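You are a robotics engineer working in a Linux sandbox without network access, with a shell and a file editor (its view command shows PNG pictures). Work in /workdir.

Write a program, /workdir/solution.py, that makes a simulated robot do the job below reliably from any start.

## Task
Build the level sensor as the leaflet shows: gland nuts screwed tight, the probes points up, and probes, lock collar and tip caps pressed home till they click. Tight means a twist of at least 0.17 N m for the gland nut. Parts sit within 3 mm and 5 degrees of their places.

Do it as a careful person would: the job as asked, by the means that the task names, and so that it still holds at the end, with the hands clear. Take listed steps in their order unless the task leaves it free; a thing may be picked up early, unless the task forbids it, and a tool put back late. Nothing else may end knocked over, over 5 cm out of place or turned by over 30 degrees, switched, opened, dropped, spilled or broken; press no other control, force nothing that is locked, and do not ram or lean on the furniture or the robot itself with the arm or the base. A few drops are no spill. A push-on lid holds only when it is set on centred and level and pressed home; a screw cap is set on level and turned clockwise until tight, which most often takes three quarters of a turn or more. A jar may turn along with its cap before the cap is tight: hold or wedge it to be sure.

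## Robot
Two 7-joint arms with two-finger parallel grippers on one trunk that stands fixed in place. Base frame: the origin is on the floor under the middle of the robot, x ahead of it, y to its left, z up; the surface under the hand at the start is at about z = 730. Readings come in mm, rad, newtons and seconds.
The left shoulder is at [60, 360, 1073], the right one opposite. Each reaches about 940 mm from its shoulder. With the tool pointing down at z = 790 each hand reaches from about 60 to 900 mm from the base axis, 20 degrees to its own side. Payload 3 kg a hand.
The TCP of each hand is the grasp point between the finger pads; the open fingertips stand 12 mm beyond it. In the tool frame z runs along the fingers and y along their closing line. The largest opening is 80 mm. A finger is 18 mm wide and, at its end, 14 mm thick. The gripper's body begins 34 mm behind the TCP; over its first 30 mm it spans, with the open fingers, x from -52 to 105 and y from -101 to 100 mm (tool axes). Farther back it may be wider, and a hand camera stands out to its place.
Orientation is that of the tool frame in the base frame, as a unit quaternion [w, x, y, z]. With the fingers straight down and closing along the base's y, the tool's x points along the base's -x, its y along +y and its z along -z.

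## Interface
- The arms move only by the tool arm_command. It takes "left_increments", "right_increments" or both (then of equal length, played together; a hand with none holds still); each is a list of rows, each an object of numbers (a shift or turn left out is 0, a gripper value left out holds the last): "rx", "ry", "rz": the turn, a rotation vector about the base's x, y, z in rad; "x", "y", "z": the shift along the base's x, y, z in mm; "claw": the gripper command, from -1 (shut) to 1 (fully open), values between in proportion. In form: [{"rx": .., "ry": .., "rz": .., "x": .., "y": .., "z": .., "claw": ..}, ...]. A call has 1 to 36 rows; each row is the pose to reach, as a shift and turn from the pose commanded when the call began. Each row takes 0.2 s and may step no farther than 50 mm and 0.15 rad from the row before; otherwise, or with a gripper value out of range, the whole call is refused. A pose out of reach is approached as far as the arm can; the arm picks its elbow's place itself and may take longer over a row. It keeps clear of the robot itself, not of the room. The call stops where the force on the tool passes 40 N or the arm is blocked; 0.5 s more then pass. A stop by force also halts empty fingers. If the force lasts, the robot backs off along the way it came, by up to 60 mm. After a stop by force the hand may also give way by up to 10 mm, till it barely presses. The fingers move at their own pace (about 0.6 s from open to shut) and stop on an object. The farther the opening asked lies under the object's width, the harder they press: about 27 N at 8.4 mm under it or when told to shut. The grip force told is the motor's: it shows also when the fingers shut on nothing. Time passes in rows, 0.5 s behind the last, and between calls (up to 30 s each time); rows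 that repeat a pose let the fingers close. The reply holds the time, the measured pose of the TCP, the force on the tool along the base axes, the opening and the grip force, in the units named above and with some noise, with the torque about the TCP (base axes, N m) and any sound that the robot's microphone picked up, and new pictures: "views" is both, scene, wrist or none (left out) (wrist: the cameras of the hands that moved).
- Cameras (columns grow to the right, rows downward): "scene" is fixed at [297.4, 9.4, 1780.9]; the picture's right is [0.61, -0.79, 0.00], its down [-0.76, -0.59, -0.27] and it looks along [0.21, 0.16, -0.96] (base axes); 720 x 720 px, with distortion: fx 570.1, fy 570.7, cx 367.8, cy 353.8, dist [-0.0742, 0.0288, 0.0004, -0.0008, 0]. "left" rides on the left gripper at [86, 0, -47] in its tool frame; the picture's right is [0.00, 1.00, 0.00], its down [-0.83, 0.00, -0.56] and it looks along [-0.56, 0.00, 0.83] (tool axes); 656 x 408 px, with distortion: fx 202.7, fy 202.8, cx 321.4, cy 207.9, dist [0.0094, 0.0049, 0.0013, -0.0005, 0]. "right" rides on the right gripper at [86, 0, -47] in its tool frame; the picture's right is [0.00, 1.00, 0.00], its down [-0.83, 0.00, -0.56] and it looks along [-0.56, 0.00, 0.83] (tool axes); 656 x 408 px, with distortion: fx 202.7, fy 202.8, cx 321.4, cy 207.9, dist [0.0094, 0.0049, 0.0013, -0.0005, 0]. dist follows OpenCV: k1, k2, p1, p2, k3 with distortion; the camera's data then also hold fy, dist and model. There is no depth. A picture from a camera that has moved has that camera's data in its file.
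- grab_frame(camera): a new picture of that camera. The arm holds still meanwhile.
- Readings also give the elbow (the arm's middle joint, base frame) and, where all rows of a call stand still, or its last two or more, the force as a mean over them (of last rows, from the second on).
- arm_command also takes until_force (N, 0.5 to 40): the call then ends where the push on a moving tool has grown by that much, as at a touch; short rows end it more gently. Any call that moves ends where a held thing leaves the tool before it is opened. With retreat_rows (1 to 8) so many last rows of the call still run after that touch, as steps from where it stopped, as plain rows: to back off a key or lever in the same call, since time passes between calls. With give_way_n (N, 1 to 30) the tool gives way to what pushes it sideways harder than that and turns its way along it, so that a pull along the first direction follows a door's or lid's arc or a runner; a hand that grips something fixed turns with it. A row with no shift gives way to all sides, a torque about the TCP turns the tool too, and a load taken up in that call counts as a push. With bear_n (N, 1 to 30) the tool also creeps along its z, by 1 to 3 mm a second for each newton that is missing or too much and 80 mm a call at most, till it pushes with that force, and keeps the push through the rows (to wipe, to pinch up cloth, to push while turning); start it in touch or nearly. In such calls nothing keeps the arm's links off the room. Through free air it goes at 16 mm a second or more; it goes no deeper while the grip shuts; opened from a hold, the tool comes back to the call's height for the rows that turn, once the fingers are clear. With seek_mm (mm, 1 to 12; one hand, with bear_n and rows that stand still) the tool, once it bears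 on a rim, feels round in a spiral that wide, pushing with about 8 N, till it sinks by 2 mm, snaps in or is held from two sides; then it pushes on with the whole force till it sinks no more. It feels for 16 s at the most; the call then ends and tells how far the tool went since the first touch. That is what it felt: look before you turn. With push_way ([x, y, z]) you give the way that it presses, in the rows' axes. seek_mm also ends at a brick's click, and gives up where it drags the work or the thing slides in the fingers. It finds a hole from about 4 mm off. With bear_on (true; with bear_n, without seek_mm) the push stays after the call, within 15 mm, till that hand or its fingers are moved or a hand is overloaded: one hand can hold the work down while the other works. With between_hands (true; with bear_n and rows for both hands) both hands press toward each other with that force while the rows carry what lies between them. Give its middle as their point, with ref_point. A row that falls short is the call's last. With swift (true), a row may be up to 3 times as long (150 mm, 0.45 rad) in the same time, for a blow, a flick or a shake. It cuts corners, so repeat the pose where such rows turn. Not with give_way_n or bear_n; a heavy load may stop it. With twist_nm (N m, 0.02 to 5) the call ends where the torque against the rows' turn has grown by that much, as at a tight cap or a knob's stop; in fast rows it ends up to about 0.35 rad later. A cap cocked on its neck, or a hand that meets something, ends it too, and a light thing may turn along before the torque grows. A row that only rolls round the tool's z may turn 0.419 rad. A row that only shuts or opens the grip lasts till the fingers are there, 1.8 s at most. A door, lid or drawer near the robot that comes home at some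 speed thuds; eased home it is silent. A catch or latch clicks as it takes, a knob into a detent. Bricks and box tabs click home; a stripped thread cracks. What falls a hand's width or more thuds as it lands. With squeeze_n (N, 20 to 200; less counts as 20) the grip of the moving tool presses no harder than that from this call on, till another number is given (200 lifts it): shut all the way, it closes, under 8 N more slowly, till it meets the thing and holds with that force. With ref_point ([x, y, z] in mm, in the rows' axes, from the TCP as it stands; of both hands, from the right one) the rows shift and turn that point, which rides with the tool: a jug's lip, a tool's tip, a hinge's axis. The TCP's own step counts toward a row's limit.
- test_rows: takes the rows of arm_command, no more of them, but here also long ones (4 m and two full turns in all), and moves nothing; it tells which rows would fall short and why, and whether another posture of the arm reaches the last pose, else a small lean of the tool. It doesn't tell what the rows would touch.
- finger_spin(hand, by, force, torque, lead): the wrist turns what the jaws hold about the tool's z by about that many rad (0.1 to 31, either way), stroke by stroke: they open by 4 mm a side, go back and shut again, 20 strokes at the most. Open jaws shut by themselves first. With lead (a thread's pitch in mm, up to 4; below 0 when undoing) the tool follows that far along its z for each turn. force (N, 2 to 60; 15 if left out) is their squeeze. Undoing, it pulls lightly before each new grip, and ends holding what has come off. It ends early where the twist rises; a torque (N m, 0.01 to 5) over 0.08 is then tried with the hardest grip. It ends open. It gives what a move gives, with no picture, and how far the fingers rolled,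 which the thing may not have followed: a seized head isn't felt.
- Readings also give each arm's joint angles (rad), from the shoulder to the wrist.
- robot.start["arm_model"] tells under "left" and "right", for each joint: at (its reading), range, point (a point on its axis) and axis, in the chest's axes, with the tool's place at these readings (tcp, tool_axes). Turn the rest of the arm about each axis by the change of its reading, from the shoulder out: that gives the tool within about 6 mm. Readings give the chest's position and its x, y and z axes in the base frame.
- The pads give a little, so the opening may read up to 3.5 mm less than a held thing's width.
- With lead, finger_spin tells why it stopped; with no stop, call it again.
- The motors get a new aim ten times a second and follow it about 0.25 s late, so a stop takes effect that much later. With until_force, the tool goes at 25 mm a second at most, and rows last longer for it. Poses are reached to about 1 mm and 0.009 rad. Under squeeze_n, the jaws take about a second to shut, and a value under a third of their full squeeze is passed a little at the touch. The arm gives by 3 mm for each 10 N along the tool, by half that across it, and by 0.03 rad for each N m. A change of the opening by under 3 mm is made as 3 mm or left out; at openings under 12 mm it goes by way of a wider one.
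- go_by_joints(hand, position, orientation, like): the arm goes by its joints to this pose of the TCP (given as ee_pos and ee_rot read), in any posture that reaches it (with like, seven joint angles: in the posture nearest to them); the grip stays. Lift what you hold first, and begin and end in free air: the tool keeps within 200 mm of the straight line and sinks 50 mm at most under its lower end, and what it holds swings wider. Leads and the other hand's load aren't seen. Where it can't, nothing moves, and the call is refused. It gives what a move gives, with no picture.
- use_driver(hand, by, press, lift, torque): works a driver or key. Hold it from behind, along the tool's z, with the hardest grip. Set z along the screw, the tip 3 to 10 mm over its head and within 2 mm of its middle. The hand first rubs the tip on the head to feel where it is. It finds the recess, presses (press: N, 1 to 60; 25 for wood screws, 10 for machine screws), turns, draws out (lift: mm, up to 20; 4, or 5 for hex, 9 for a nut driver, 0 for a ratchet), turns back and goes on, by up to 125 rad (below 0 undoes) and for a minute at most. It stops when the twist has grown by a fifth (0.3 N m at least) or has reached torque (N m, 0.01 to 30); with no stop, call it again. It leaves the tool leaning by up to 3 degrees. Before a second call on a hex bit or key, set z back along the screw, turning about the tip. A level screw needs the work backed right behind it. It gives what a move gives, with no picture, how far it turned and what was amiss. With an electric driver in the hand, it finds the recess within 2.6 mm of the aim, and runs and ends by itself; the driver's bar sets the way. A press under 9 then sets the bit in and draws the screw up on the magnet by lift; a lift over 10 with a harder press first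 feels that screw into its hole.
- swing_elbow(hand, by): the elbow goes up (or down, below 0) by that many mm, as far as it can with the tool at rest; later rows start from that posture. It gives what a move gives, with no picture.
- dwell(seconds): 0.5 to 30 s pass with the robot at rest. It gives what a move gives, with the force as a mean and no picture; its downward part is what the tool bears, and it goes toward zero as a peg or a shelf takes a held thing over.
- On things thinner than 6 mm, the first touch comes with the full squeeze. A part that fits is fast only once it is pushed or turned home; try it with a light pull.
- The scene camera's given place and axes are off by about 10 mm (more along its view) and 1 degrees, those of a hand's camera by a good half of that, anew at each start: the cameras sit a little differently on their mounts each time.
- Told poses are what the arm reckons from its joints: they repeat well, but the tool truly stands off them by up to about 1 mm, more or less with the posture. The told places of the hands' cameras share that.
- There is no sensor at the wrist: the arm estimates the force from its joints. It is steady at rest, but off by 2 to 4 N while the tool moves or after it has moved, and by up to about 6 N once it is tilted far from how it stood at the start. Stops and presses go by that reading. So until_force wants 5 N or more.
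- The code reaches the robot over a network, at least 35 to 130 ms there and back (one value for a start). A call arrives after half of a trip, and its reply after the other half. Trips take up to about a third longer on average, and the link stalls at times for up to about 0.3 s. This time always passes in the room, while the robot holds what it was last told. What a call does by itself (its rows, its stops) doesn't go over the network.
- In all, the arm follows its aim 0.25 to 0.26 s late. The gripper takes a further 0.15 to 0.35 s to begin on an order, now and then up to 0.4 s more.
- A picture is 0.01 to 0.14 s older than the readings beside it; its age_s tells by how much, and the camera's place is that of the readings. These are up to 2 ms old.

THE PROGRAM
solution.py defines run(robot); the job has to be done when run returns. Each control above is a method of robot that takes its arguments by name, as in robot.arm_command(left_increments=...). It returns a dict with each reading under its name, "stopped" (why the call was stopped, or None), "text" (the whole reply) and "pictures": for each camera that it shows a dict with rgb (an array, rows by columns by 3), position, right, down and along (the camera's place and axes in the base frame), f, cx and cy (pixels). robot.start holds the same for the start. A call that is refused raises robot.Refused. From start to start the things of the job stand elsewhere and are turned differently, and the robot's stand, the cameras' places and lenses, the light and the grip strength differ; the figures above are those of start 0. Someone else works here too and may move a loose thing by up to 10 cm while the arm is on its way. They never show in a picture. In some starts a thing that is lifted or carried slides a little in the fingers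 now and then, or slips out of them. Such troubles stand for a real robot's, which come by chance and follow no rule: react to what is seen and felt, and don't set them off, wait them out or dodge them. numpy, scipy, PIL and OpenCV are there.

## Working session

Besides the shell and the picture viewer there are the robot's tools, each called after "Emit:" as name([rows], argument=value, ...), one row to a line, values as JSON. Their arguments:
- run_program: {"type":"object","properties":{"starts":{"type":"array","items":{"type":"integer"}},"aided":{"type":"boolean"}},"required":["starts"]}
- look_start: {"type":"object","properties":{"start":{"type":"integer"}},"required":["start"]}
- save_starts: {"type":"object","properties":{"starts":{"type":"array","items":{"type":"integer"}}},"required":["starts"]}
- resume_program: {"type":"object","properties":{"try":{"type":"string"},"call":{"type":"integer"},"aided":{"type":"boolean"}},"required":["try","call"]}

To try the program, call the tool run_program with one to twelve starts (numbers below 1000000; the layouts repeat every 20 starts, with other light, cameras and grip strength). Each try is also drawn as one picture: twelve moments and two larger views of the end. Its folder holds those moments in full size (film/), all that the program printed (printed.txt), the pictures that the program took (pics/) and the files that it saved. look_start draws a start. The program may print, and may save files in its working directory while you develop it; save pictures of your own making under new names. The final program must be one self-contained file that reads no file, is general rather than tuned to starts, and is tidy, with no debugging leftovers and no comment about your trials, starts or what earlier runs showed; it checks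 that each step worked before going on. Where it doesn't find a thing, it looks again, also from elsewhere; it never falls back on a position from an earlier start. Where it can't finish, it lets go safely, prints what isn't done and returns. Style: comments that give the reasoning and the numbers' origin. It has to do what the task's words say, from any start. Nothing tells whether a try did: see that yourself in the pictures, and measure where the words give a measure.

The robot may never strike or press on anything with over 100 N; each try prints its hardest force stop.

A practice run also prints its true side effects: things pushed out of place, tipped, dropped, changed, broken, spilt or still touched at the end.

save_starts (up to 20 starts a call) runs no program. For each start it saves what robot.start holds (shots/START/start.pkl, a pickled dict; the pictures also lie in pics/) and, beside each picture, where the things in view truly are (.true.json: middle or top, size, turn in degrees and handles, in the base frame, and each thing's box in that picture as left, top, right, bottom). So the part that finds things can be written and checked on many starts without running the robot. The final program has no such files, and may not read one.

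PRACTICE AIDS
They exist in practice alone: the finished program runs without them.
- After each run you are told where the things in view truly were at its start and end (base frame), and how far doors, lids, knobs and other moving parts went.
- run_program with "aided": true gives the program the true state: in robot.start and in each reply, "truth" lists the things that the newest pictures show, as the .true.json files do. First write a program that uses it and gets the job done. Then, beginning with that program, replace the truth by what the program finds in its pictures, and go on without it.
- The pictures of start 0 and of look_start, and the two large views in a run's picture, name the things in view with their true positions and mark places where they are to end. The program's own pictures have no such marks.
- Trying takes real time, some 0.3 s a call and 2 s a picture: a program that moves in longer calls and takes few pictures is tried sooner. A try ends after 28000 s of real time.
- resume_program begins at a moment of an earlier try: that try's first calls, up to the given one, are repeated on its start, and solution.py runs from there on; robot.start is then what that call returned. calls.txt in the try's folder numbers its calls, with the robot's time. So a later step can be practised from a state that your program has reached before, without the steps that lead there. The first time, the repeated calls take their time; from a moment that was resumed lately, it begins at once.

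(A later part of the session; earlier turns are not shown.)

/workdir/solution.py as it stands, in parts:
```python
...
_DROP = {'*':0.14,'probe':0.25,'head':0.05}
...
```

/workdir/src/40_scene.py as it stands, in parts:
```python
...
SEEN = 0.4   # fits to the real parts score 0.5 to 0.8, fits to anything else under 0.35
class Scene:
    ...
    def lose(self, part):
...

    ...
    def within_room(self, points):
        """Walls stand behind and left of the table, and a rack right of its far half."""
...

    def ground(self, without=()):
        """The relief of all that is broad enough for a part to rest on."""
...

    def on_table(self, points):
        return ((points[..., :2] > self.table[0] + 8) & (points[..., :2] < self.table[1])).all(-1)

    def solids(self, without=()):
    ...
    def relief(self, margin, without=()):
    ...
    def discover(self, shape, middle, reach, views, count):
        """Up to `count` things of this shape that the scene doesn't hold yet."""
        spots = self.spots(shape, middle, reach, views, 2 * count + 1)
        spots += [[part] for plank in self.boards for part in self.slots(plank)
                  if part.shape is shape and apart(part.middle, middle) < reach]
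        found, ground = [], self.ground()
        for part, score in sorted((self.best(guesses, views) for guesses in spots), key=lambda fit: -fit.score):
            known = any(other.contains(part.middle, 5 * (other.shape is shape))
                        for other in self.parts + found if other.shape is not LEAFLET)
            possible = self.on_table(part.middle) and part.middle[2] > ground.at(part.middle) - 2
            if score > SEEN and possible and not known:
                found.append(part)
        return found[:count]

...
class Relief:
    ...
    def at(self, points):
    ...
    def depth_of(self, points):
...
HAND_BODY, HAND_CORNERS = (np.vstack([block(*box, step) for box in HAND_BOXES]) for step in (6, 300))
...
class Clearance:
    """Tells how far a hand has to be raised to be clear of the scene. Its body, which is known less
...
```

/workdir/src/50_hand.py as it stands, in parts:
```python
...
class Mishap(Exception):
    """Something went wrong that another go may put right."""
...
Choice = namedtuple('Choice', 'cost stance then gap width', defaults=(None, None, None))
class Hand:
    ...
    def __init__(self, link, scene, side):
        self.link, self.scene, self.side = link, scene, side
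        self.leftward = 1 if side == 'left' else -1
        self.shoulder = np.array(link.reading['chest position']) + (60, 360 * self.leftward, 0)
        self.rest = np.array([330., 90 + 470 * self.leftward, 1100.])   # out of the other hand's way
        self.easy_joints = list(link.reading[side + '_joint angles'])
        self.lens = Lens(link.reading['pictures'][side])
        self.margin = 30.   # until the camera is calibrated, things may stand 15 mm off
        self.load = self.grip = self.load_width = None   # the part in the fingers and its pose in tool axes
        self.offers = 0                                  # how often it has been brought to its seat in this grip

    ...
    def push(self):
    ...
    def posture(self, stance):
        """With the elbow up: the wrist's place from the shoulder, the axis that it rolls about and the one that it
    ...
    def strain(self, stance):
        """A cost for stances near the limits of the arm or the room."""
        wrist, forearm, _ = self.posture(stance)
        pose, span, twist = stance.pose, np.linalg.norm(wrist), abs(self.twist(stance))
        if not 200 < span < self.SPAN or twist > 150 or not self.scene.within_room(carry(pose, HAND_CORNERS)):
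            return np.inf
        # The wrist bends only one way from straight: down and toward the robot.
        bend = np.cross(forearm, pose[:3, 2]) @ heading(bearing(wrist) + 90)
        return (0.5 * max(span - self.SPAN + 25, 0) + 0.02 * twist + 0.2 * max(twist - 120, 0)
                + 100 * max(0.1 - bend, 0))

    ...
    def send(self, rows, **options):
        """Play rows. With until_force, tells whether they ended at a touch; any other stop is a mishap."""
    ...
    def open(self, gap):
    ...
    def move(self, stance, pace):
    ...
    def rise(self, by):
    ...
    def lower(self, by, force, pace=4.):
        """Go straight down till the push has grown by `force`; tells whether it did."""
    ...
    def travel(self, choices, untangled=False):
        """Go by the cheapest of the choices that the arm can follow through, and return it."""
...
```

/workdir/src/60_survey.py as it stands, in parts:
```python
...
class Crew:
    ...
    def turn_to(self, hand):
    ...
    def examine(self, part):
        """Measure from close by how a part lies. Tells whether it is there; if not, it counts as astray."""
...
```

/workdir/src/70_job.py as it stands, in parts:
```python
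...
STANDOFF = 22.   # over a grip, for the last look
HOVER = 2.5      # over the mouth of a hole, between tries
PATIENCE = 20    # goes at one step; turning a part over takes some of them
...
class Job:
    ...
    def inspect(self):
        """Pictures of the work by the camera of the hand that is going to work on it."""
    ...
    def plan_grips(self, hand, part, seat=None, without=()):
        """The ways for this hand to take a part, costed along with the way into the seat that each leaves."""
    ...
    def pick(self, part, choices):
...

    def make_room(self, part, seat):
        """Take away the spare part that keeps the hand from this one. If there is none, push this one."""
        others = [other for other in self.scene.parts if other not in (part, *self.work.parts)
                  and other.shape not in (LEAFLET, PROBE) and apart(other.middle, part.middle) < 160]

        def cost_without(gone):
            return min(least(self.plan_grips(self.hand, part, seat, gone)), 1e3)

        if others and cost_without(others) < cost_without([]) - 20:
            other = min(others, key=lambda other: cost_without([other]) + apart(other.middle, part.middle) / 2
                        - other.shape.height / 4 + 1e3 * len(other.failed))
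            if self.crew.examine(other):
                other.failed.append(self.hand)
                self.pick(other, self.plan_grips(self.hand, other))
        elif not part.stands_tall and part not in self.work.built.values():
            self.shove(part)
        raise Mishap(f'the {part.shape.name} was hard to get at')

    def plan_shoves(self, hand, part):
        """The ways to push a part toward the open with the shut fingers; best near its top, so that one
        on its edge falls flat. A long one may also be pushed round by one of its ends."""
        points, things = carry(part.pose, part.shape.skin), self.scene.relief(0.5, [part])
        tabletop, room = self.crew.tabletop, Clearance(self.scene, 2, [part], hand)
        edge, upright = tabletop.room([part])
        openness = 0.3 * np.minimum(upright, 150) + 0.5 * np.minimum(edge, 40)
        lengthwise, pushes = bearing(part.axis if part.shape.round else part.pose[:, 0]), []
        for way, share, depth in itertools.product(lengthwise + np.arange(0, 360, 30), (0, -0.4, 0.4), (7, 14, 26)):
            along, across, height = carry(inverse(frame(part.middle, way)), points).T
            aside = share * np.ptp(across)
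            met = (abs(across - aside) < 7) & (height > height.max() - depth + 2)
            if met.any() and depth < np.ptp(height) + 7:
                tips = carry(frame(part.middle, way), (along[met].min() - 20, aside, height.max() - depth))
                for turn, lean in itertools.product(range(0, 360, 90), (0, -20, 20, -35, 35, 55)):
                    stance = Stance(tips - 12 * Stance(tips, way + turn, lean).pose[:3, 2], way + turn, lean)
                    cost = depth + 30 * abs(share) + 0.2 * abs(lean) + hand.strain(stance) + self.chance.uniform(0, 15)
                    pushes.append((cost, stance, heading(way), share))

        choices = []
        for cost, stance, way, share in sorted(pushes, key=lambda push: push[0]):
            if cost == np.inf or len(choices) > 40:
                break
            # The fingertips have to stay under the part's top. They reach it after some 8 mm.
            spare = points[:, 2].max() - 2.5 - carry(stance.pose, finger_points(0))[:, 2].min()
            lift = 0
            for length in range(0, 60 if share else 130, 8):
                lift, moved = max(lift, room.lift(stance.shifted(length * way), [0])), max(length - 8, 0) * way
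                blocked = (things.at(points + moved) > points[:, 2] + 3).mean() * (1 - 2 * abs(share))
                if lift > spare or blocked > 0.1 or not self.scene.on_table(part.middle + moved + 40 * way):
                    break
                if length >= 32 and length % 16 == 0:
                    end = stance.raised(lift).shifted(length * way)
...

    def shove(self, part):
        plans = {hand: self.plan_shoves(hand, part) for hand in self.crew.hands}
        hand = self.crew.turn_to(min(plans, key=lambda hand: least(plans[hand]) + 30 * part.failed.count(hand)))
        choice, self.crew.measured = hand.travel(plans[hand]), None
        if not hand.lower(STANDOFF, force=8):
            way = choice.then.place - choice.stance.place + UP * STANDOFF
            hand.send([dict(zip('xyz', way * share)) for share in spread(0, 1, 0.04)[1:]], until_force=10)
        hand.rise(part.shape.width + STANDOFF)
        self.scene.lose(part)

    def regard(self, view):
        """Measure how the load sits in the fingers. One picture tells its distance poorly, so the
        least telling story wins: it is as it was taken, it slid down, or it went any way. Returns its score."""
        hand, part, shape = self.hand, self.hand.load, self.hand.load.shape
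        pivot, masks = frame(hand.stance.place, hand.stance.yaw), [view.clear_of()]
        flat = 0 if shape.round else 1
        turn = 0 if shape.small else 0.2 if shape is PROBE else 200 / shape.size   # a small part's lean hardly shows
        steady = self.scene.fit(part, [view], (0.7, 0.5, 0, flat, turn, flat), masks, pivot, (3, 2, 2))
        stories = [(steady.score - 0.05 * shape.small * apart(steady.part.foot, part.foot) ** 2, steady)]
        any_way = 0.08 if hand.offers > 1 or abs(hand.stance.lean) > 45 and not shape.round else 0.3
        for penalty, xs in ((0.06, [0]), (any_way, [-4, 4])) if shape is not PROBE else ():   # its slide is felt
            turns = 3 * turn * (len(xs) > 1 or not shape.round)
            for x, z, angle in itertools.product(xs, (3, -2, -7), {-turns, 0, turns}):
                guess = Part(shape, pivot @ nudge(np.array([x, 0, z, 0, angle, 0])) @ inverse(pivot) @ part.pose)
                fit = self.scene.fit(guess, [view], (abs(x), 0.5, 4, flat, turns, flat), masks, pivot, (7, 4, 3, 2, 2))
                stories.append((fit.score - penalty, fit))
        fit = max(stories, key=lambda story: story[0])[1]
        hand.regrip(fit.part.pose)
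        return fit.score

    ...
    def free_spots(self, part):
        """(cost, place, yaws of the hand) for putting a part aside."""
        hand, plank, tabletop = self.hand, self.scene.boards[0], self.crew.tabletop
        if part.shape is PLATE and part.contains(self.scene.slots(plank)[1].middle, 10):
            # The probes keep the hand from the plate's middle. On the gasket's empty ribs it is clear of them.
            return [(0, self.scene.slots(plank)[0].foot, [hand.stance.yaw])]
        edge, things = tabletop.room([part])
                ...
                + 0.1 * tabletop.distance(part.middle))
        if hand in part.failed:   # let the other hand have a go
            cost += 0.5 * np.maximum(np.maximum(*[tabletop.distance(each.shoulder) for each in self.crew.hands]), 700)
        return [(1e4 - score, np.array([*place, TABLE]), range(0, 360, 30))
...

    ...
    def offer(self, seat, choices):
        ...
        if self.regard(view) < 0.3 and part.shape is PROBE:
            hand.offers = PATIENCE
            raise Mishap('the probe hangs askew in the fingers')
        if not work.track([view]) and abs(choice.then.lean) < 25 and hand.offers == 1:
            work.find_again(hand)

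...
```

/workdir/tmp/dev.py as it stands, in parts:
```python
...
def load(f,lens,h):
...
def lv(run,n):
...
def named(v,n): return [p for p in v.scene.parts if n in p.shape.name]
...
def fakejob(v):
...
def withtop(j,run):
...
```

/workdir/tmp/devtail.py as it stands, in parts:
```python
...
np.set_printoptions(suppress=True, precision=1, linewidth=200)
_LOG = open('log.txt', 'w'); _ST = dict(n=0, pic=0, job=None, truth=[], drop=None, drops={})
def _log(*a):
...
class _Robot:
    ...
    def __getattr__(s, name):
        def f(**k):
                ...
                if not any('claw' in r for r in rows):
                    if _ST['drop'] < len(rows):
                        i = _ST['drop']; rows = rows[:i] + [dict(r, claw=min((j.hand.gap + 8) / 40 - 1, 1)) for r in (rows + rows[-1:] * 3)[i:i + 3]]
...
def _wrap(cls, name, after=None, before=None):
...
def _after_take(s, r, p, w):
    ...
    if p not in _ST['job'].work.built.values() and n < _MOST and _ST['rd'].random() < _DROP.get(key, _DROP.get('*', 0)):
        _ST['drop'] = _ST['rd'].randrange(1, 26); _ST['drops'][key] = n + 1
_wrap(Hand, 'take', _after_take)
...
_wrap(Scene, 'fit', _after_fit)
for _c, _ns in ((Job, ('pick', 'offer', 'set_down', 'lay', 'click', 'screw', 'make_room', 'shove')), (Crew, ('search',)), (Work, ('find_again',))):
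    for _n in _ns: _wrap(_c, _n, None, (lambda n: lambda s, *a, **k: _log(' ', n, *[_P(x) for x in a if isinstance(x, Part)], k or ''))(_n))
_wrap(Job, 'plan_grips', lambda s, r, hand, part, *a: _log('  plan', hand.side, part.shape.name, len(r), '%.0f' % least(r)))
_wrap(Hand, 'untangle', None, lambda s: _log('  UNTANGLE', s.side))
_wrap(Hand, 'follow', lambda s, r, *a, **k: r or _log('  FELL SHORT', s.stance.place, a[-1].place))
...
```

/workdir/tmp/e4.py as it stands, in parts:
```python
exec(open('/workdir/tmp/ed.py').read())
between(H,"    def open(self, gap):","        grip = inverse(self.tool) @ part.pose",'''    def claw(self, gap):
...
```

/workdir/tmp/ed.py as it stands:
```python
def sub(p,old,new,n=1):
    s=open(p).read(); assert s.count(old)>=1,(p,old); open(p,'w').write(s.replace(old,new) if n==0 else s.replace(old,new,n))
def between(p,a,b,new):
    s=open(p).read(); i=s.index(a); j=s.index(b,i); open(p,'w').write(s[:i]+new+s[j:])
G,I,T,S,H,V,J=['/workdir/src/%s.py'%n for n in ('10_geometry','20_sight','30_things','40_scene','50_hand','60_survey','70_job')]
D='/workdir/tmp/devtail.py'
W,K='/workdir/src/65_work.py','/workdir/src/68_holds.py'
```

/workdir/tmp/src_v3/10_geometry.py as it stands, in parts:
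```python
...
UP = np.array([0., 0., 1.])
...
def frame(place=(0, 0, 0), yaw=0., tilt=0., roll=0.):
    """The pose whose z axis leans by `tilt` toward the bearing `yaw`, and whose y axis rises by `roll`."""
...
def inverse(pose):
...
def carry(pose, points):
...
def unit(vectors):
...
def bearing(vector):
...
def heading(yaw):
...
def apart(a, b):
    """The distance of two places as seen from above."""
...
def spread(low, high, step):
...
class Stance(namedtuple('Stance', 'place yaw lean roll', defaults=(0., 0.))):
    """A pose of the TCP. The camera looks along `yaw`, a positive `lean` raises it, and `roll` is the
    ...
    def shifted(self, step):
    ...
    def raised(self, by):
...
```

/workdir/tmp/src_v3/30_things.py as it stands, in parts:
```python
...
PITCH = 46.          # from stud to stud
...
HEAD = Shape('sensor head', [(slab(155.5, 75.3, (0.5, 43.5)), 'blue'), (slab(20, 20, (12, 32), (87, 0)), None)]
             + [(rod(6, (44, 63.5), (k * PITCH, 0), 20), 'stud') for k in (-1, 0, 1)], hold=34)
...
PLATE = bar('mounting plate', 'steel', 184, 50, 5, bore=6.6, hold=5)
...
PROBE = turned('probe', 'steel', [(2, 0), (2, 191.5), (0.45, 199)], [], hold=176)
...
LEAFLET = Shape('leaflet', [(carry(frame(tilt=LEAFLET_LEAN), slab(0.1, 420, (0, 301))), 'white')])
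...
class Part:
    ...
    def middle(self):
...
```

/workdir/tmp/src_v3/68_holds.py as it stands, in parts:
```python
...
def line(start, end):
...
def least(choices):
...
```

View /workdir/tmp/a.png

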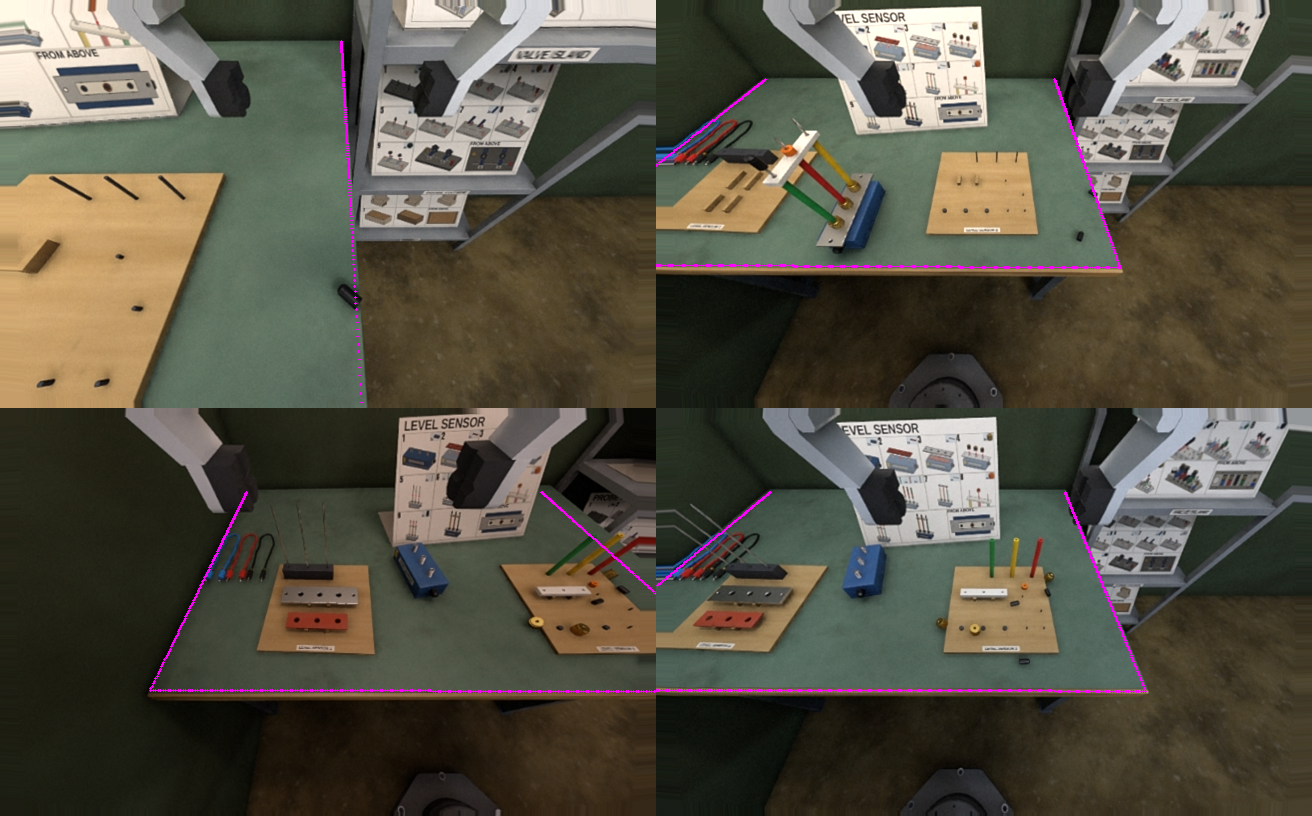

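```bash
cd /workdir && for s in 79 73; do echo "--- $s"; grep -v 'test:' runs/024_start$s/log.txt | grep -v 'look v\|best 0.[0-3]' | grep -A4 -B3 ' shove ' | cut -c1-170 | head -48; done; grep -n "def finger_boxes" -A8 src/20_sight.py; for d in runs/02[134]_start*; do grep -m3 ' track True' $d/log.txt | tail -1 | awk '{print $5,$6,$7,$8,$9}' | tr '\n' ';'; done
```

```text
--- 79
1219.3 #723   plan left probe 0 inf
1219.3 #723   plan right probe 0 inf
1219.3 #723   make_room probe [478.4 279.2 732. ] t90 
1219.3 #723   shove probe [478.4 279.2 732. ] t90 
1233.4 #731     arm_command 10 [491.4, 279.1, 748.8] [-0.2, -2.2, -1.3] 0.0 stopped in row 8 (left hand): TOUCH  
1236.5 #732 MISHAP in make_room the probe was hard to get at
1236.5 #732 == probe in the middle go 3 
1236.5 #732   search probe [478.4 279.2 732. ] t90 {'everywhere': False}
--
1412.8 #865   plan left probe 0 inf
1412.8 #865   plan right probe 0 inf
1412.8 #865   make_room probe [469.7 288.  732. ] t90 
1412.8 #865   shove probe [469.7 288.  732. ] t90 
1433.1 #874     arm_command 10 [469.9, 290.3, 745.8] [1.4, -1.6, -0.5] 0.0 stopped in row 5 (left hand): TOUCH  
1435.7 #875 MISHAP in make_room the probe was hard to get at
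1435.7 #875 == probe on the outer stud go 1 
1435.7 #875   search probe [469.7 288.  732. ] t90 {'everywhere': False}
--
1521.0 #938   plan left probe 0 inf
1521.0 #938   plan right probe 0 inf
1521.0 #938   make_room probe [470.8 295.1 732. ] t90 
1521.0 #938   shove probe [470.8 295.1 732. ] t90 
1538.9 #946     swing_elbow 0 [410.7, 290.7, 929.3] [-0.4, 1.1, -0.2] 0.0 None  
1541.3 #948     swing_elbow 0 [411.3, 291.6, 875.8] [-0.5, 2.8, 0.2] 0.0 None  
1543.7 #950     swing_elbow 0 [410.4, 290.8, 821.0] [-0.2, 0.4, -0.5] 0.0 None  
1546.1 #952     arm_command 8 [411.0, 290.9, 748.3] [-0.7, 1.1, 0.8] 0.0 stopped in row 6 (right hand): TOUCH  
--
1632.9 #1012   plan left probe 0 inf
1632.9 #1012   plan right probe 0 inf
1632.9 #1012   make_room probe [471.1 295.  732. ] t90 
1632.9 #1012   shove probe [471.1 295.  732. ] t90 
1664.3 #1024 MISHAP in make_room the probe was hard to get at
1664.3 #1024 == probe on the outer stud go 3 
1664.3 #1024   search probe [471.1 295.  732. ] t90 {'everywhere': False}
1664.3 #1025   UNTANGLE right
--- 73
1231.4 #687   plan left spacer bar 0 inf
1231.4 #687   plan right spacer bar 0 inf
1231.4 #687   make_room spacer bar [424.4 261.  740.5] t88 
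1231.4 #687   shove spacer bar [424.4 261.  740.5] t88 
1243.4 #695     arm_command 8 [426.0, 239.0, 750.1] [1.5, 0.7, -0.5] 0.0 stopped in row 6 (left hand): TOUCH  
1246.7 #696 MISHAP in make_room the spacer bar was hard to get at
1246.7 #696 == spacer bar go 2 
1246.7 #696   search spacer bar [424.4 261.  740.5] t88 {'everywhere': False}
--
1303.6 #740   plan left spacer bar 0 inf
1303.6 #740   plan right spacer bar 0 inf
1303.6 #740   make_room spacer bar [424.4 261.8 740.6] t87 
1303.6 #740   shove spacer bar [424.4 261.8 740.6] t87 
1317.4 #747     swing_elbow 0 [366.1, 263.2, 988.6] [0.8, -0.3, 2.6] 0.0 None  
1320.3 #749     swing_elbow 0 [366.1, 263.1, 935.0] [0.8, -1.2, 2.6] 0.0 None  
1322.7 #751     swing_elbow 0 [365.6, 264.0, 882.7] [0.5, -0.4, 1.9] 0.0 None  
1325.7 #753     swing_elbow 0 [366.5, 263.7, 829.1] [2.3, -1.0, 1.5] 0.0 None  
242:def finger_boxes(gap):
243-    """Each finger's end, its slant and its root as (xs, ys, zs) in tool axes."""
244-    steps = [((0, 14.3), (-6, 12)), ((7, 23), (-14, -6)), ((13, 32), (-34, -14))]
245-    return [((-9.5, 9.5), sorted(side * (gap / 2 + y) for y in ys), zs) for ys, zs in steps for side in (-1, 1)]
246-
247-
[570.2 200.9 730. ] -180.0;[475.5 190.4 730. ] 0.1;[475.3 124.6 730. ] -179.9;[420.2 115.2 730. ] -0.1;[419.6 215.2 730. ] -179.8;[470.4 174.2 730. ] 0.3;[420.6 174.1 730. ] 0.3;[520.3 140.2 730. ] -179.9;[521. 139.6 730. ] -0.0;[524.9 139.6 730. ] 179.4;[525.8 134.6 730. ] 0.1;[470.9 190.7 730. ] -179.8;[471. 190.6 730. ] 0.1;[519.9 189.5 730. ] -179.5;[470.7 184.5 730. ] -179.5;[474.9 109.4 730. ] 0.1;[470.3 130.4 730. ] 179.9;[519.7 139.5 730. ] -179.9;[421.3 114.5 730. ] 0.3;[420.4 216. 730. ] -0.0;[569.6 195.5 730. ] 179.9;[425.6 214.2 730. ] 179.7;[421.3 215.2 730. ] 0.0;[520.2 140.7 730. ] 179.7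;[470.4 173.9 730. ] 0.1;[421.4 244.8 730. ] 0.6;[420.8 174.8 730. ] 0.2;[520.7 140.1 730. ] -180.0;[519.7 139.5 730. ] 0.2;[525.2 134.5 730. ] 0.0;[520.3 140.4 730. ] 0.1;[475.2 189.2 730. ] -179.8;[520.7 189.4 730. ] 179.7;[470.4 110. 730. ] -0.1;[420.1 217.1 730. ] -0.0;[520.9 140.3 730. ] 179.5;
```

```bash
cd /workdir && cp -r src tmp/src_v4 && cat > tmp/e1.py <<'E'
exec(open('/workdir/tmp/ed.py').read())
# D: small parts right on the edge
sub(S,'''    def on_table(self, points):
        return ((points[..., :2] > self.table[0] + 8) & (points[..., :2] < self.table[1])).all(-1)
''','''    def on_table(self, points, inset=8):
        """The table's near and right edges are light strips, much like a probe."""
        return ((points[..., :2] > self.table[0] + inset) & (points[..., :2] < self.table[1])).all(-1)
''')
sub(S,'''            possible = self.on_table(part.middle) and part.middle[2] > ground.at(part.middle) - 2
            if score > SEEN and possible and not known:
''','''            sunk = part.middle[2] < ground.at(part.middle) - 2
            if score > SEEN and self.on_table(part.middle, 8 if shape is PROBE else -4) and not (known or sunk):
''')
# A: keep off the parked hand
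sub(H,'''        self.rest = np.array([330., 90 + 470 * self.leftward, 1100.])   # out of the other hand's way
''','''        # Each hand waits high over its own end of the table.
        self.rest, self.other_rest = (np.array([330., 90 + y * self.leftward, 1100.]) for y in (470, -470))
''')
sub(H,'''        """A cost for stances near the limits of the arm or the room."""
        wrist, forearm, _ = self.posture(stance)
        pose, span, twist = stance.pose, np.linalg.norm(wrist), abs(self.twist(stance))
        if not 200 < span < self.SPAN or twist > 150 or not self.scene.within_room(carry(pose, HAND_CORNERS)):
            return np.inf
''','''        """A cost for stances near the limits of the arm, the other arm or the room."""
        wrist, forearm, _ = self.posture(stance)
        pose, span, twist = stance.pose, np.linalg.norm(wrist), abs(self.twist(stance))
        if (not 200 < span < self.SPAN or twist > 150 or apart(stance.place - 207 * pose[:3, 2], self.other_rest) < 250
                or not self.scene.within_room(carry(pose, HAND_CORNERS))):
            return np.inf
''')
# C
sub(J,'''            hand.offers = PATIENCE
            raise''','''            hand.offers = PATIENCE
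            hand.rise(45)   # it may have slid down into its nut
            raise''')
# B
between(J,'''    def make_room(self''','''    def plan_shoves''','''    def make_room(self, part, seat):
        """Take away the spare part that keeps the hand from this one. If there is none, push the work or the part."""
        others = [other for other in self.scene.parts if other not in (part, *self.work.parts)
                  and other.shape not in (LEAFLET, PROBE) and apart(other.middle, part.middle) < 160]

        def cost_without(gone):
            return min(least(self.plan_grips(self.hand, part, seat, gone)), 1e3)

        if others and cost_without(others) < cost_without([]) - 20:
            other = min(others, key=lambda other: cost_without([other]) + apart(other.middle, part.middle) / 2
                        - other.shape.height / 4 + 1e3 * len(other.failed))
            if self.crew.examine(other):
                other.failed.append(self.hand)
                self.pick(other, self.plan_grips(self.hand, other))
        elif part not in self.work.built.values():
            went = None
            with suppress(NoWay):
                went = seat and self.push(self.plan_slides, part, force=25)   # the work weighs about 12 N
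            if went is not None:
                self.work.move(frame(unit(went) * max(np.linalg.norm(went) - RUN_UP, 0)) @ self.work.head.pose)
                self.inspect()
            elif not part.stands_tall:
                self.push(self.plan_shoves, part, force=12)
                self.scene.lose(part)
        raise Mishap(f'the {part.shape.name} was hard to get at')

    def plan_slides(self, hand, part):
        """The ways to slide the work away from a part. The open fingers meet it at two
        points, so that it doesn't turn, and low down, so that it doesn't tip."""
        work, head, choices = self.work, self.work.head, []
        things, points = self.scene.relief(2, work.parts), carry(part.pose, part.shape.skin)
        room, on_the_way = (Clearance(self.scene, 2, without, hand) for without in ((), work.parts))

        def elbowroom(shift):
            """How far the part is from the row of probes. At 150 mm the palm passes any way round."""
            x, y, _ = carry(inverse(head.pose), points - shift).T
            return np.minimum(np.hypot(np.maximum(abs(x) - PITCH, 0), y), 150).mean()

        for turn, lean in itertools.product(range(0, 360, 90), (-14, -21, -28)):
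            depth, breadth = (HEAD.width, PLATE.length) if turn % 180 else (PLATE.length, HEAD.width)
            yaw, gap = bearing(head.pose[:, 0]) + turn, min(breadth - 45, Hand.WIDE)
            tips = head.foot - heading(yaw) * (depth / 2 + RUN_UP + 8) + UP * 18
            stance = Stance(tips - 12 * Stance(tips, yaw, lean).pose[:3, 2], yaw, lean)
            front = carry(frame(head.foot, yaw), line((depth / 2 + 12, -breadth / 2, 0), (depth / 2 + 12, breadth / 2, 0)))
            lift = max(room.lift(stance, [gap]), 0)
            for length in range(0, 111, 5):
                shift = length * heading(yaw)
                end = stance.shifted(shift + RUN_UP * heading(yaw))
                lift = max(lift, on_the_way.lift(end, [gap]))
                if lift > 17 or things.depth_of(front + shift) > 0 or not self.scene.on_table(front + shift).all():
                    break
                near, far = sorted(apart(head.foot + shift, each.shoulder) for each in self.crew.hands)
                gain = elbowroom(shift) - elbowroom(0)
                if gain > 12 and near < 640:
                    cost = hand.strain(stance) + hand.strain(end) + lift + 0.15 * max(far - 720, 0) + 0.1 * length
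                    choices.append(Choice(cost - gain, stance.raised(lift + STANDOFF), end.raised(lift), gap))
        return choices

''')
between(J,'''    def shove(self''','''    def regard''','''    def push(self, plan, part, force):
        """Push along the table with the hand that has the best way to. Returns how far the fingers went."""
        plans = {hand: plan(hand, part) for hand in self.crew.hands}
        hand = self.crew.turn_to(min(plans, key=lambda hand: least(plans[hand]) + 30 * part.failed.count(hand)))
        choice = hand.travel(plans[hand])
        self.crew.measured = self.fresh = None
        if hand.lower(STANDOFF, force=8):
            hand.rise(0.3 * hand.push + 1)
        start = hand.stance.place
        if start[2] < choice.then.place[2] + 4:   # what it touched, if anything, was the table
            way = (choice.then.place - start) * (1, 1, 0)
            hand.send([dict(zip('xyz', way * share)) for share in spread(0, 1, 0.04)[1:]], until_force=force)
        went = hand.stance.place - start
        hand.send([dict(zip('xyz', UP * z - unit(went) * min(np.linalg.norm(went), 10))) for z in (0, 0, 15, 30, 45)])
        return went * (1, 1, 0)

''')
sub(J,'''HOVER = 2.5 ''','''RUN_UP = 12.     # ahead of the fingers, as they come down to push the work
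HOVER = 2.5 ''')
sub(J,'''        if hand in part.failed:   # let the other hand have a go
''','''        if hand in part.failed or apart(hand.shoulder, self.work.head.foot) > 770:   # let the other hand have a go
''')
sub(D,"'make_room', 'shove')","'make_room', 'push')")
sub(D,"_wrap(Hand, 'untangle'","""for _n in ('plan_slides', 'plan_shoves'): _wrap(Job, _n, (lambda n: lambda s, r, hand, part: _log(' ', n, hand.side, len(r), '%.0f' % least(r)))(_n))
_wrap(Job, 'push', lambda s, r, *a, **k: _log('  went', r))
_wrap(Hand, 'untangle'""")
E
python tmp/e1.py; awk 'length>120' src/*.py; cat tmp/t80.py; for s in 023_start61 024_start81 024_start73 024_start79; do echo $s; grep -v test: runs/$s/log.txt | grep -B9 -m1 'make_room' | grep 'look v\|make_room' | tail -2 | cut -c1-100; done
```

```text
            front = carry(frame(head.foot, yaw), line((depth / 2 + 12, -breadth / 2, 0), (depth / 2 + 12, breadth / 2, 0)))
exec(open('/workdir/tmp/dev.py').read())
v=lv('023_start61',224); j=withtop(fakejob(v),'023_start61')
cap=[p for p in named(v,'cap') if p.middle[2]<750][0]
print(cap.middle, bearing(cap.axis), j.work.head.foot, bearing(j.work.head.pose[:,0]))
for h in j.crew.hands:
    t=time.time(); c=j.plan_shoves(h,cap); print(h.side,len(c),least(c),time.time()-t)
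for p in j.scene.parts+j.scene.boards: print(p.shape.name,p.middle)
sheet([raw(lv('023_start61',n),[cap],400,90) for n in (218,219,220)],3)
023_start61
1952.9 #1228   look v222 left [ 517.9  162.9 1026.4] -90 -0 q [-1.9  0.1  2.4  2.3 -0.1  0.9 -1.1]
1952.9 #1228   make_room tip cap [577.  134.6 735.8] t90 
024_start81
1378.5 #849   look v149 left [ 511.1  163.  1019. ] -105 -0 q [-0.9 -0.4  1.3  2.3  0.4  1.  -1.8]
1378.5 #849   make_room green sleeve [591.4 135.1 735.8] t90 
024_start73
1231.4 #687   look v115 left [ 403.8  154.5 1019.2] -135 -0 q [ 0.1 -0.4  0.4  2.6  0.2  0.9 -2. ]
1231.4 #687   make_room spacer bar [424.4 261.  740.5] t88 
024_start79
1219.3 #723   look v139 left [ 496.6  177.  1020.1] -30 0 q [-0.  -0.2  0.4  2.4  0.1  0.9 -0.2]
1219.3 #723   make_room probe [478.4 279.2 732. ] t90 
```

```bash
cd /workdir && cat > tmp/e2.py <<'E'
exec(open('/workdir/tmp/ed.py').read())
sub(J,'''            front = carry(frame(head.foot, yaw), line((depth / 2 + 12, -breadth / 2, 0), (depth / 2 + 12, breadth / 2, 0)))
''','''            front = carry(frame(head.foot, yaw), line(*[(depth / 2 + 12, y, 0) for y in (-breadth / 2, breadth / 2)]))
''')
E
python tmp/e2.py; cat > tmp/t91.py <<'E'
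exec(open('/workdir/tmp/dev.py').read())
for run,n,name in (('023_start61',222,'cap'),('024_start81',149,'green'),('024_start73',115,'spacer'),('024_start79',139,'probe')):
    v=lv(run,n); j=withtop(fakejob(v),run)
    part=min([p for p in named(v,name) if p.middle[2]<750],key=lambda p:apart(p.middle,j.work.head.foot))
    print(run,part.middle, bearing(part.axis), j.work.head.foot, bearing(j.work.head.pose[:,0]))
    best=None
    for h in j.crew.hands:
        t=time.time(); c=j.plan_slides(h,part); print(' ',h.side,len(c),'%.0f'%least(c),'%.1fs'%(time.time()-t))
        if c:
            b=min(c,key=lambda c:c.cost); print('    ',b.stance,b.then.place-b.stance.place)
            if best is None or b.cost<best.cost: best=b
    if best:
        w=(best.then.place-best.stance.place)*(1,1,0); j.work.move(frame(w-unit(w)*RUN_UP)@j.work.head.pose)
        for h in j.crew.hands:
            print('  after',h.side,'grips %.0f'%least(j.plan_grips(h,part)),'slides %.0f'%least(j.plan_slides(h,part)),end=' ')
            c=j.plan_shoves(h,part); print('shoves %.0f'%least(c), c and (lambda b:(b.stance,b.then.place-b.stance.place))(min(c,key=lambda c:c.cost)))
E
python tmp/t91.py; awk 'length>120' src/*.py
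```

```text
023_start61 [576.95 134.59 735.8 ] -75.5669017962954 [517.69 188.23 730.  ] 178.9143816972645
  left 0 inf 0.1s
  right 20 -72 0.1s
     Stance(place=array([516.54, 127.68, 781.64]), yaw=np.float64(448.9143816972645), lean=-14, roll=0.0) [  2.22 116.98 -22.  ]
  after left grips 26 slides inf shoves -19 (Stance(place=array([549.77, 136.69, 768.6 ]), yaw=np.float64(284.4330982037046), lean=0, roll=0.0), array([ 46.49,  11.96, -22.  ]))
  after right grips 14 slides inf shoves -26 (Stance(place=array([549.77, 136.69, 768.6 ]), yaw=np.float64(104.4330982037046), lean=0, roll=0.0), array([ 46.49,  11.96, -22.  ]))
024_start81 [591.35 135.08 735.8 ] -174.02997538469438 [517.01 187.21 730.  ] 177.86368246870023
  left 20 inf 0.1s
     Stance(place=array([514.65, 123.97, 790.24]), yaw=np.float64(447.86368246870023), lean=-28, roll=0.0) [  1.01  26.98 -22.  ]
  right 40 -62 0.1s
     Stance(place=array([514.7, 125.3, 781.2]), yaw=np.float64(447.86368246870023), lean=-21, roll=0.0) [  4.18 111.92 -22.  ]
  after left grips inf slides inf shoves -16 (Stance(place=array([671.91, 143.5 , 768.6 ]), yaw=np.float64(-84.02997538469438), lean=0, roll=0.0), array([-31.83,  -3.33, -22.  ]))
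  after right grips inf slides inf shoves -10 (Stance(place=array([665.07, 142.79, 775.5 ]), yaw=np.float64(-174.02997538469438), lean=35, roll=0.0), array([-31.83,  -3.33, -22.  ]))
024_start73 [424.44 261.04 740.48] -116.3288581428538 [421.01 171.94 730.  ] -1.3439731033282754
  left 9 73 0.1s
     Stance(place=array([306.14, 174.63, 781.64]), yaw=np.float64(-1.3439731033282754), lean=-14, roll=0.0) [111.97  -2.63 -22.  ]
  right 26 -2 0.1s
     Stance(place=array([306.14, 174.63, 781.64]), yaw=np.float64(-1.3439731033282754), lean=-14, roll=0.0) [111.97  -2.63 -22.  ]
  after left grips inf slides inf shoves -58 (Stance(place=array([413.74, 239.41, 778.76]), yaw=np.float64(333.6757217772464), lean=0, roll=0.0), array([ 42.57,  86.04, -22.  ]))
  after right grips inf slides inf shoves -62 (Stance(place=array([422.04, 234.37, 778.04]), yaw=np.float64(183.6757217772464), lean=20, roll=0.0), array([ -5.13,  79.84, -22.  ]))
024_start79 [478.42 279.19 732.  ] 170.8553569182377 [475.25 189.74 730.  ] -179.92807901155308
  left 19 -12 0.1s
     Stance(place=array([475.17, 253.02, 780.6 ]), yaw=np.float64(-89.92807901155308), lean=-28, roll=0.0) [  0.03 -27.   -22.  ]
  right 18 2 0.1s
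     Stance(place=array([360.35, 189.6 , 781.64]), yaw=np.float64(0.07192098844691941), lean=-14, roll=0.0) [122.     0.15 -22.  ]
  after left grips inf slides 60 shoves -50 (Stance(place=array([506.91, 264.87, 767.98]), yaw=np.float64(770.8553569182377), lean=35, roll=0.0), array([-74.45,  60.6 , -22.  ]))
  after right grips inf slides 5 shoves -26 (Stance(place=array([353.64, 299.28, 767.98]), yaw=np.float64(530.8553569182377), lean=35, roll=0.0), array([ 31.59,  -5.09, -22.  ]))
```

```bash
cd /workdir && cat > tmp/e3.py <<'E'
exec(open('/workdir/tmp/ed.py').read())
sub(J,'''                    cost = depth + 30 * abs(share) + 0.2 * abs(lean) + hand.strain(stance) + self.chance.uniform(0, 15)
                    pushes.append((cost, stance, heading(way), share))
''','''                    wedging = abs(lean) * (turn % 180 == 0) * 5 / np.ptp(height)   # it would ride up a thin part
                    cost = depth + 30 * abs(share) + 0.2 * abs(lean) + wedging + hand.strain(stance)
                    pushes.append((cost + self.chance.uniform(0, 15), stance, heading(way), share))
''')
sub(J,'''points[:, 2].max() - 2.5 - carry''','''points[:, 2].max() - 1.6 - carry''')
# dev: drops near the work
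sub(D,'''                    if _ST['drop'] < len(rows):''','''                    if _NEAR:
                        d = [apart(j.hand.load.middle + [r.get(a, 0) for a in 'xyz'], j.work.head.foot) for r in rows]
                        _ST['drop'] = next((i for i, x in enumerate(d) if x < _ST['radius']), 999)
                    if _ST['drop'] < len(rows):''')
sub(D,'''_ST['drops'][key] = n + 1''','''_ST['drops'][key] = n + 1; _ST['radius'] = _ST['rd'].uniform(50, 150)''')
sub(D,'''_LOG = open''','''_NEAR = _DROP.get('near')
_LOG = open''')
E
python tmp/e3.py; python tmp/t91.py | grep -v '^     '; cat tmp/build.py
```

```text
023_start61 [576.95 134.59 735.8 ] -75.5669017962954 [517.69 188.23 730.  ] 178.9143816972645
  left 0 inf 0.1s
  right 20 -72 0.1s
  after left grips 26 slides inf shoves -53 (Stance(place=array([555.16, 113.23, 773.7 ]), yaw=np.float64(314.4330982037046), lean=0, roll=0.0), array([ 34.28,  33.6 , -22.  ]))
  after right grips 14 slides inf shoves -53 (Stance(place=array([552.99, 124.19, 776.23]), yaw=np.float64(104.4330982037046), lean=-20, roll=0.0), array([108.47,  27.92, -22.  ]))
024_start81 [591.35 135.08 735.8 ] -174.02997538469438 [517.01 187.21 730.  ] 177.86368246870023
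  left 20 inf 0.1s
  right 40 -62 0.1s
  after left grips inf slides inf shoves -51 (Stance(place=array([558.57, 111.28, 773.7 ]), yaw=np.float64(305.97002461530565), lean=0, roll=0.0), array([ 51.8 ,  37.59, -22.  ]))
  after right grips inf slides inf shoves -46 (Stance(place=array([628.35, 118.58, 773.7 ]), yaw=np.float64(425.97002461530565), lean=0, roll=0.0), array([-87.68,  39.09, -22.  ]))
024_start73 [424.44 261.04 740.48] -116.3288581428538 [421.01 171.94 730.  ] -1.3439731033282754
  left 9 73 0.1s
  right 26 -2 0.1s
  after left grips inf slides inf shoves -58 (Stance(place=array([413.74, 239.41, 778.76]), yaw=np.float64(333.6757217772464), lean=0, roll=0.0), array([ 42.57,  86.04, -22.  ]))
  after right grips inf slides inf shoves -62 (Stance(place=array([422.04, 234.37, 778.04]), yaw=np.float64(183.6757217772464), lean=20, roll=0.0), array([ -5.13,  79.84, -22.  ]))
024_start79 [478.42 279.19 732.  ] 170.8553569182377 [475.25 189.74 730.  ] -179.92807901155308
  left 19 -12 0.1s
  right 18 2 0.1s
  after left grips inf slides 60 shoves -50 (Stance(place=array([506.91, 264.87, 767.98]), yaw=np.float64(770.8553569182377), lean=35, roll=0.0), array([-74.45,  60.6 , -22.  ]))
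  after right grips inf slides 5 shoves 18 (Stance(place=array([353.64, 299.28, 767.98]), yaw=np.float64(530.8553569182377), lean=35, roll=0.0), array([ 31.59,  -5.09, -22.  ]))
# build.py [limit [drop-dict [most [statefile]]]]
import glob,sys
s=''.join(open(f).read() for f in sorted(glob.glob('/workdir/src/*.py')))
a=sys.argv[1:]+[None]*4
if a[0]: s+=open('/workdir/tmp/devtail.py').read()+'_LIMIT = %s\n_DROP = %s\n_MOST = %s\n_STATE = %r\n_SEED = 0\n'%(a[0],a[1] or '{}',a[2] or 1,a[3])
open('/workdir/solution.py','w').write(s); compile(s,'s','exec'); print(len(s.split('\n')),'lines')
```

```bash
cd /workdir && python tmp/build.py 17 "{'*':0.2,'head':0,'near':1}" 1
```

```text
2343 lines
```

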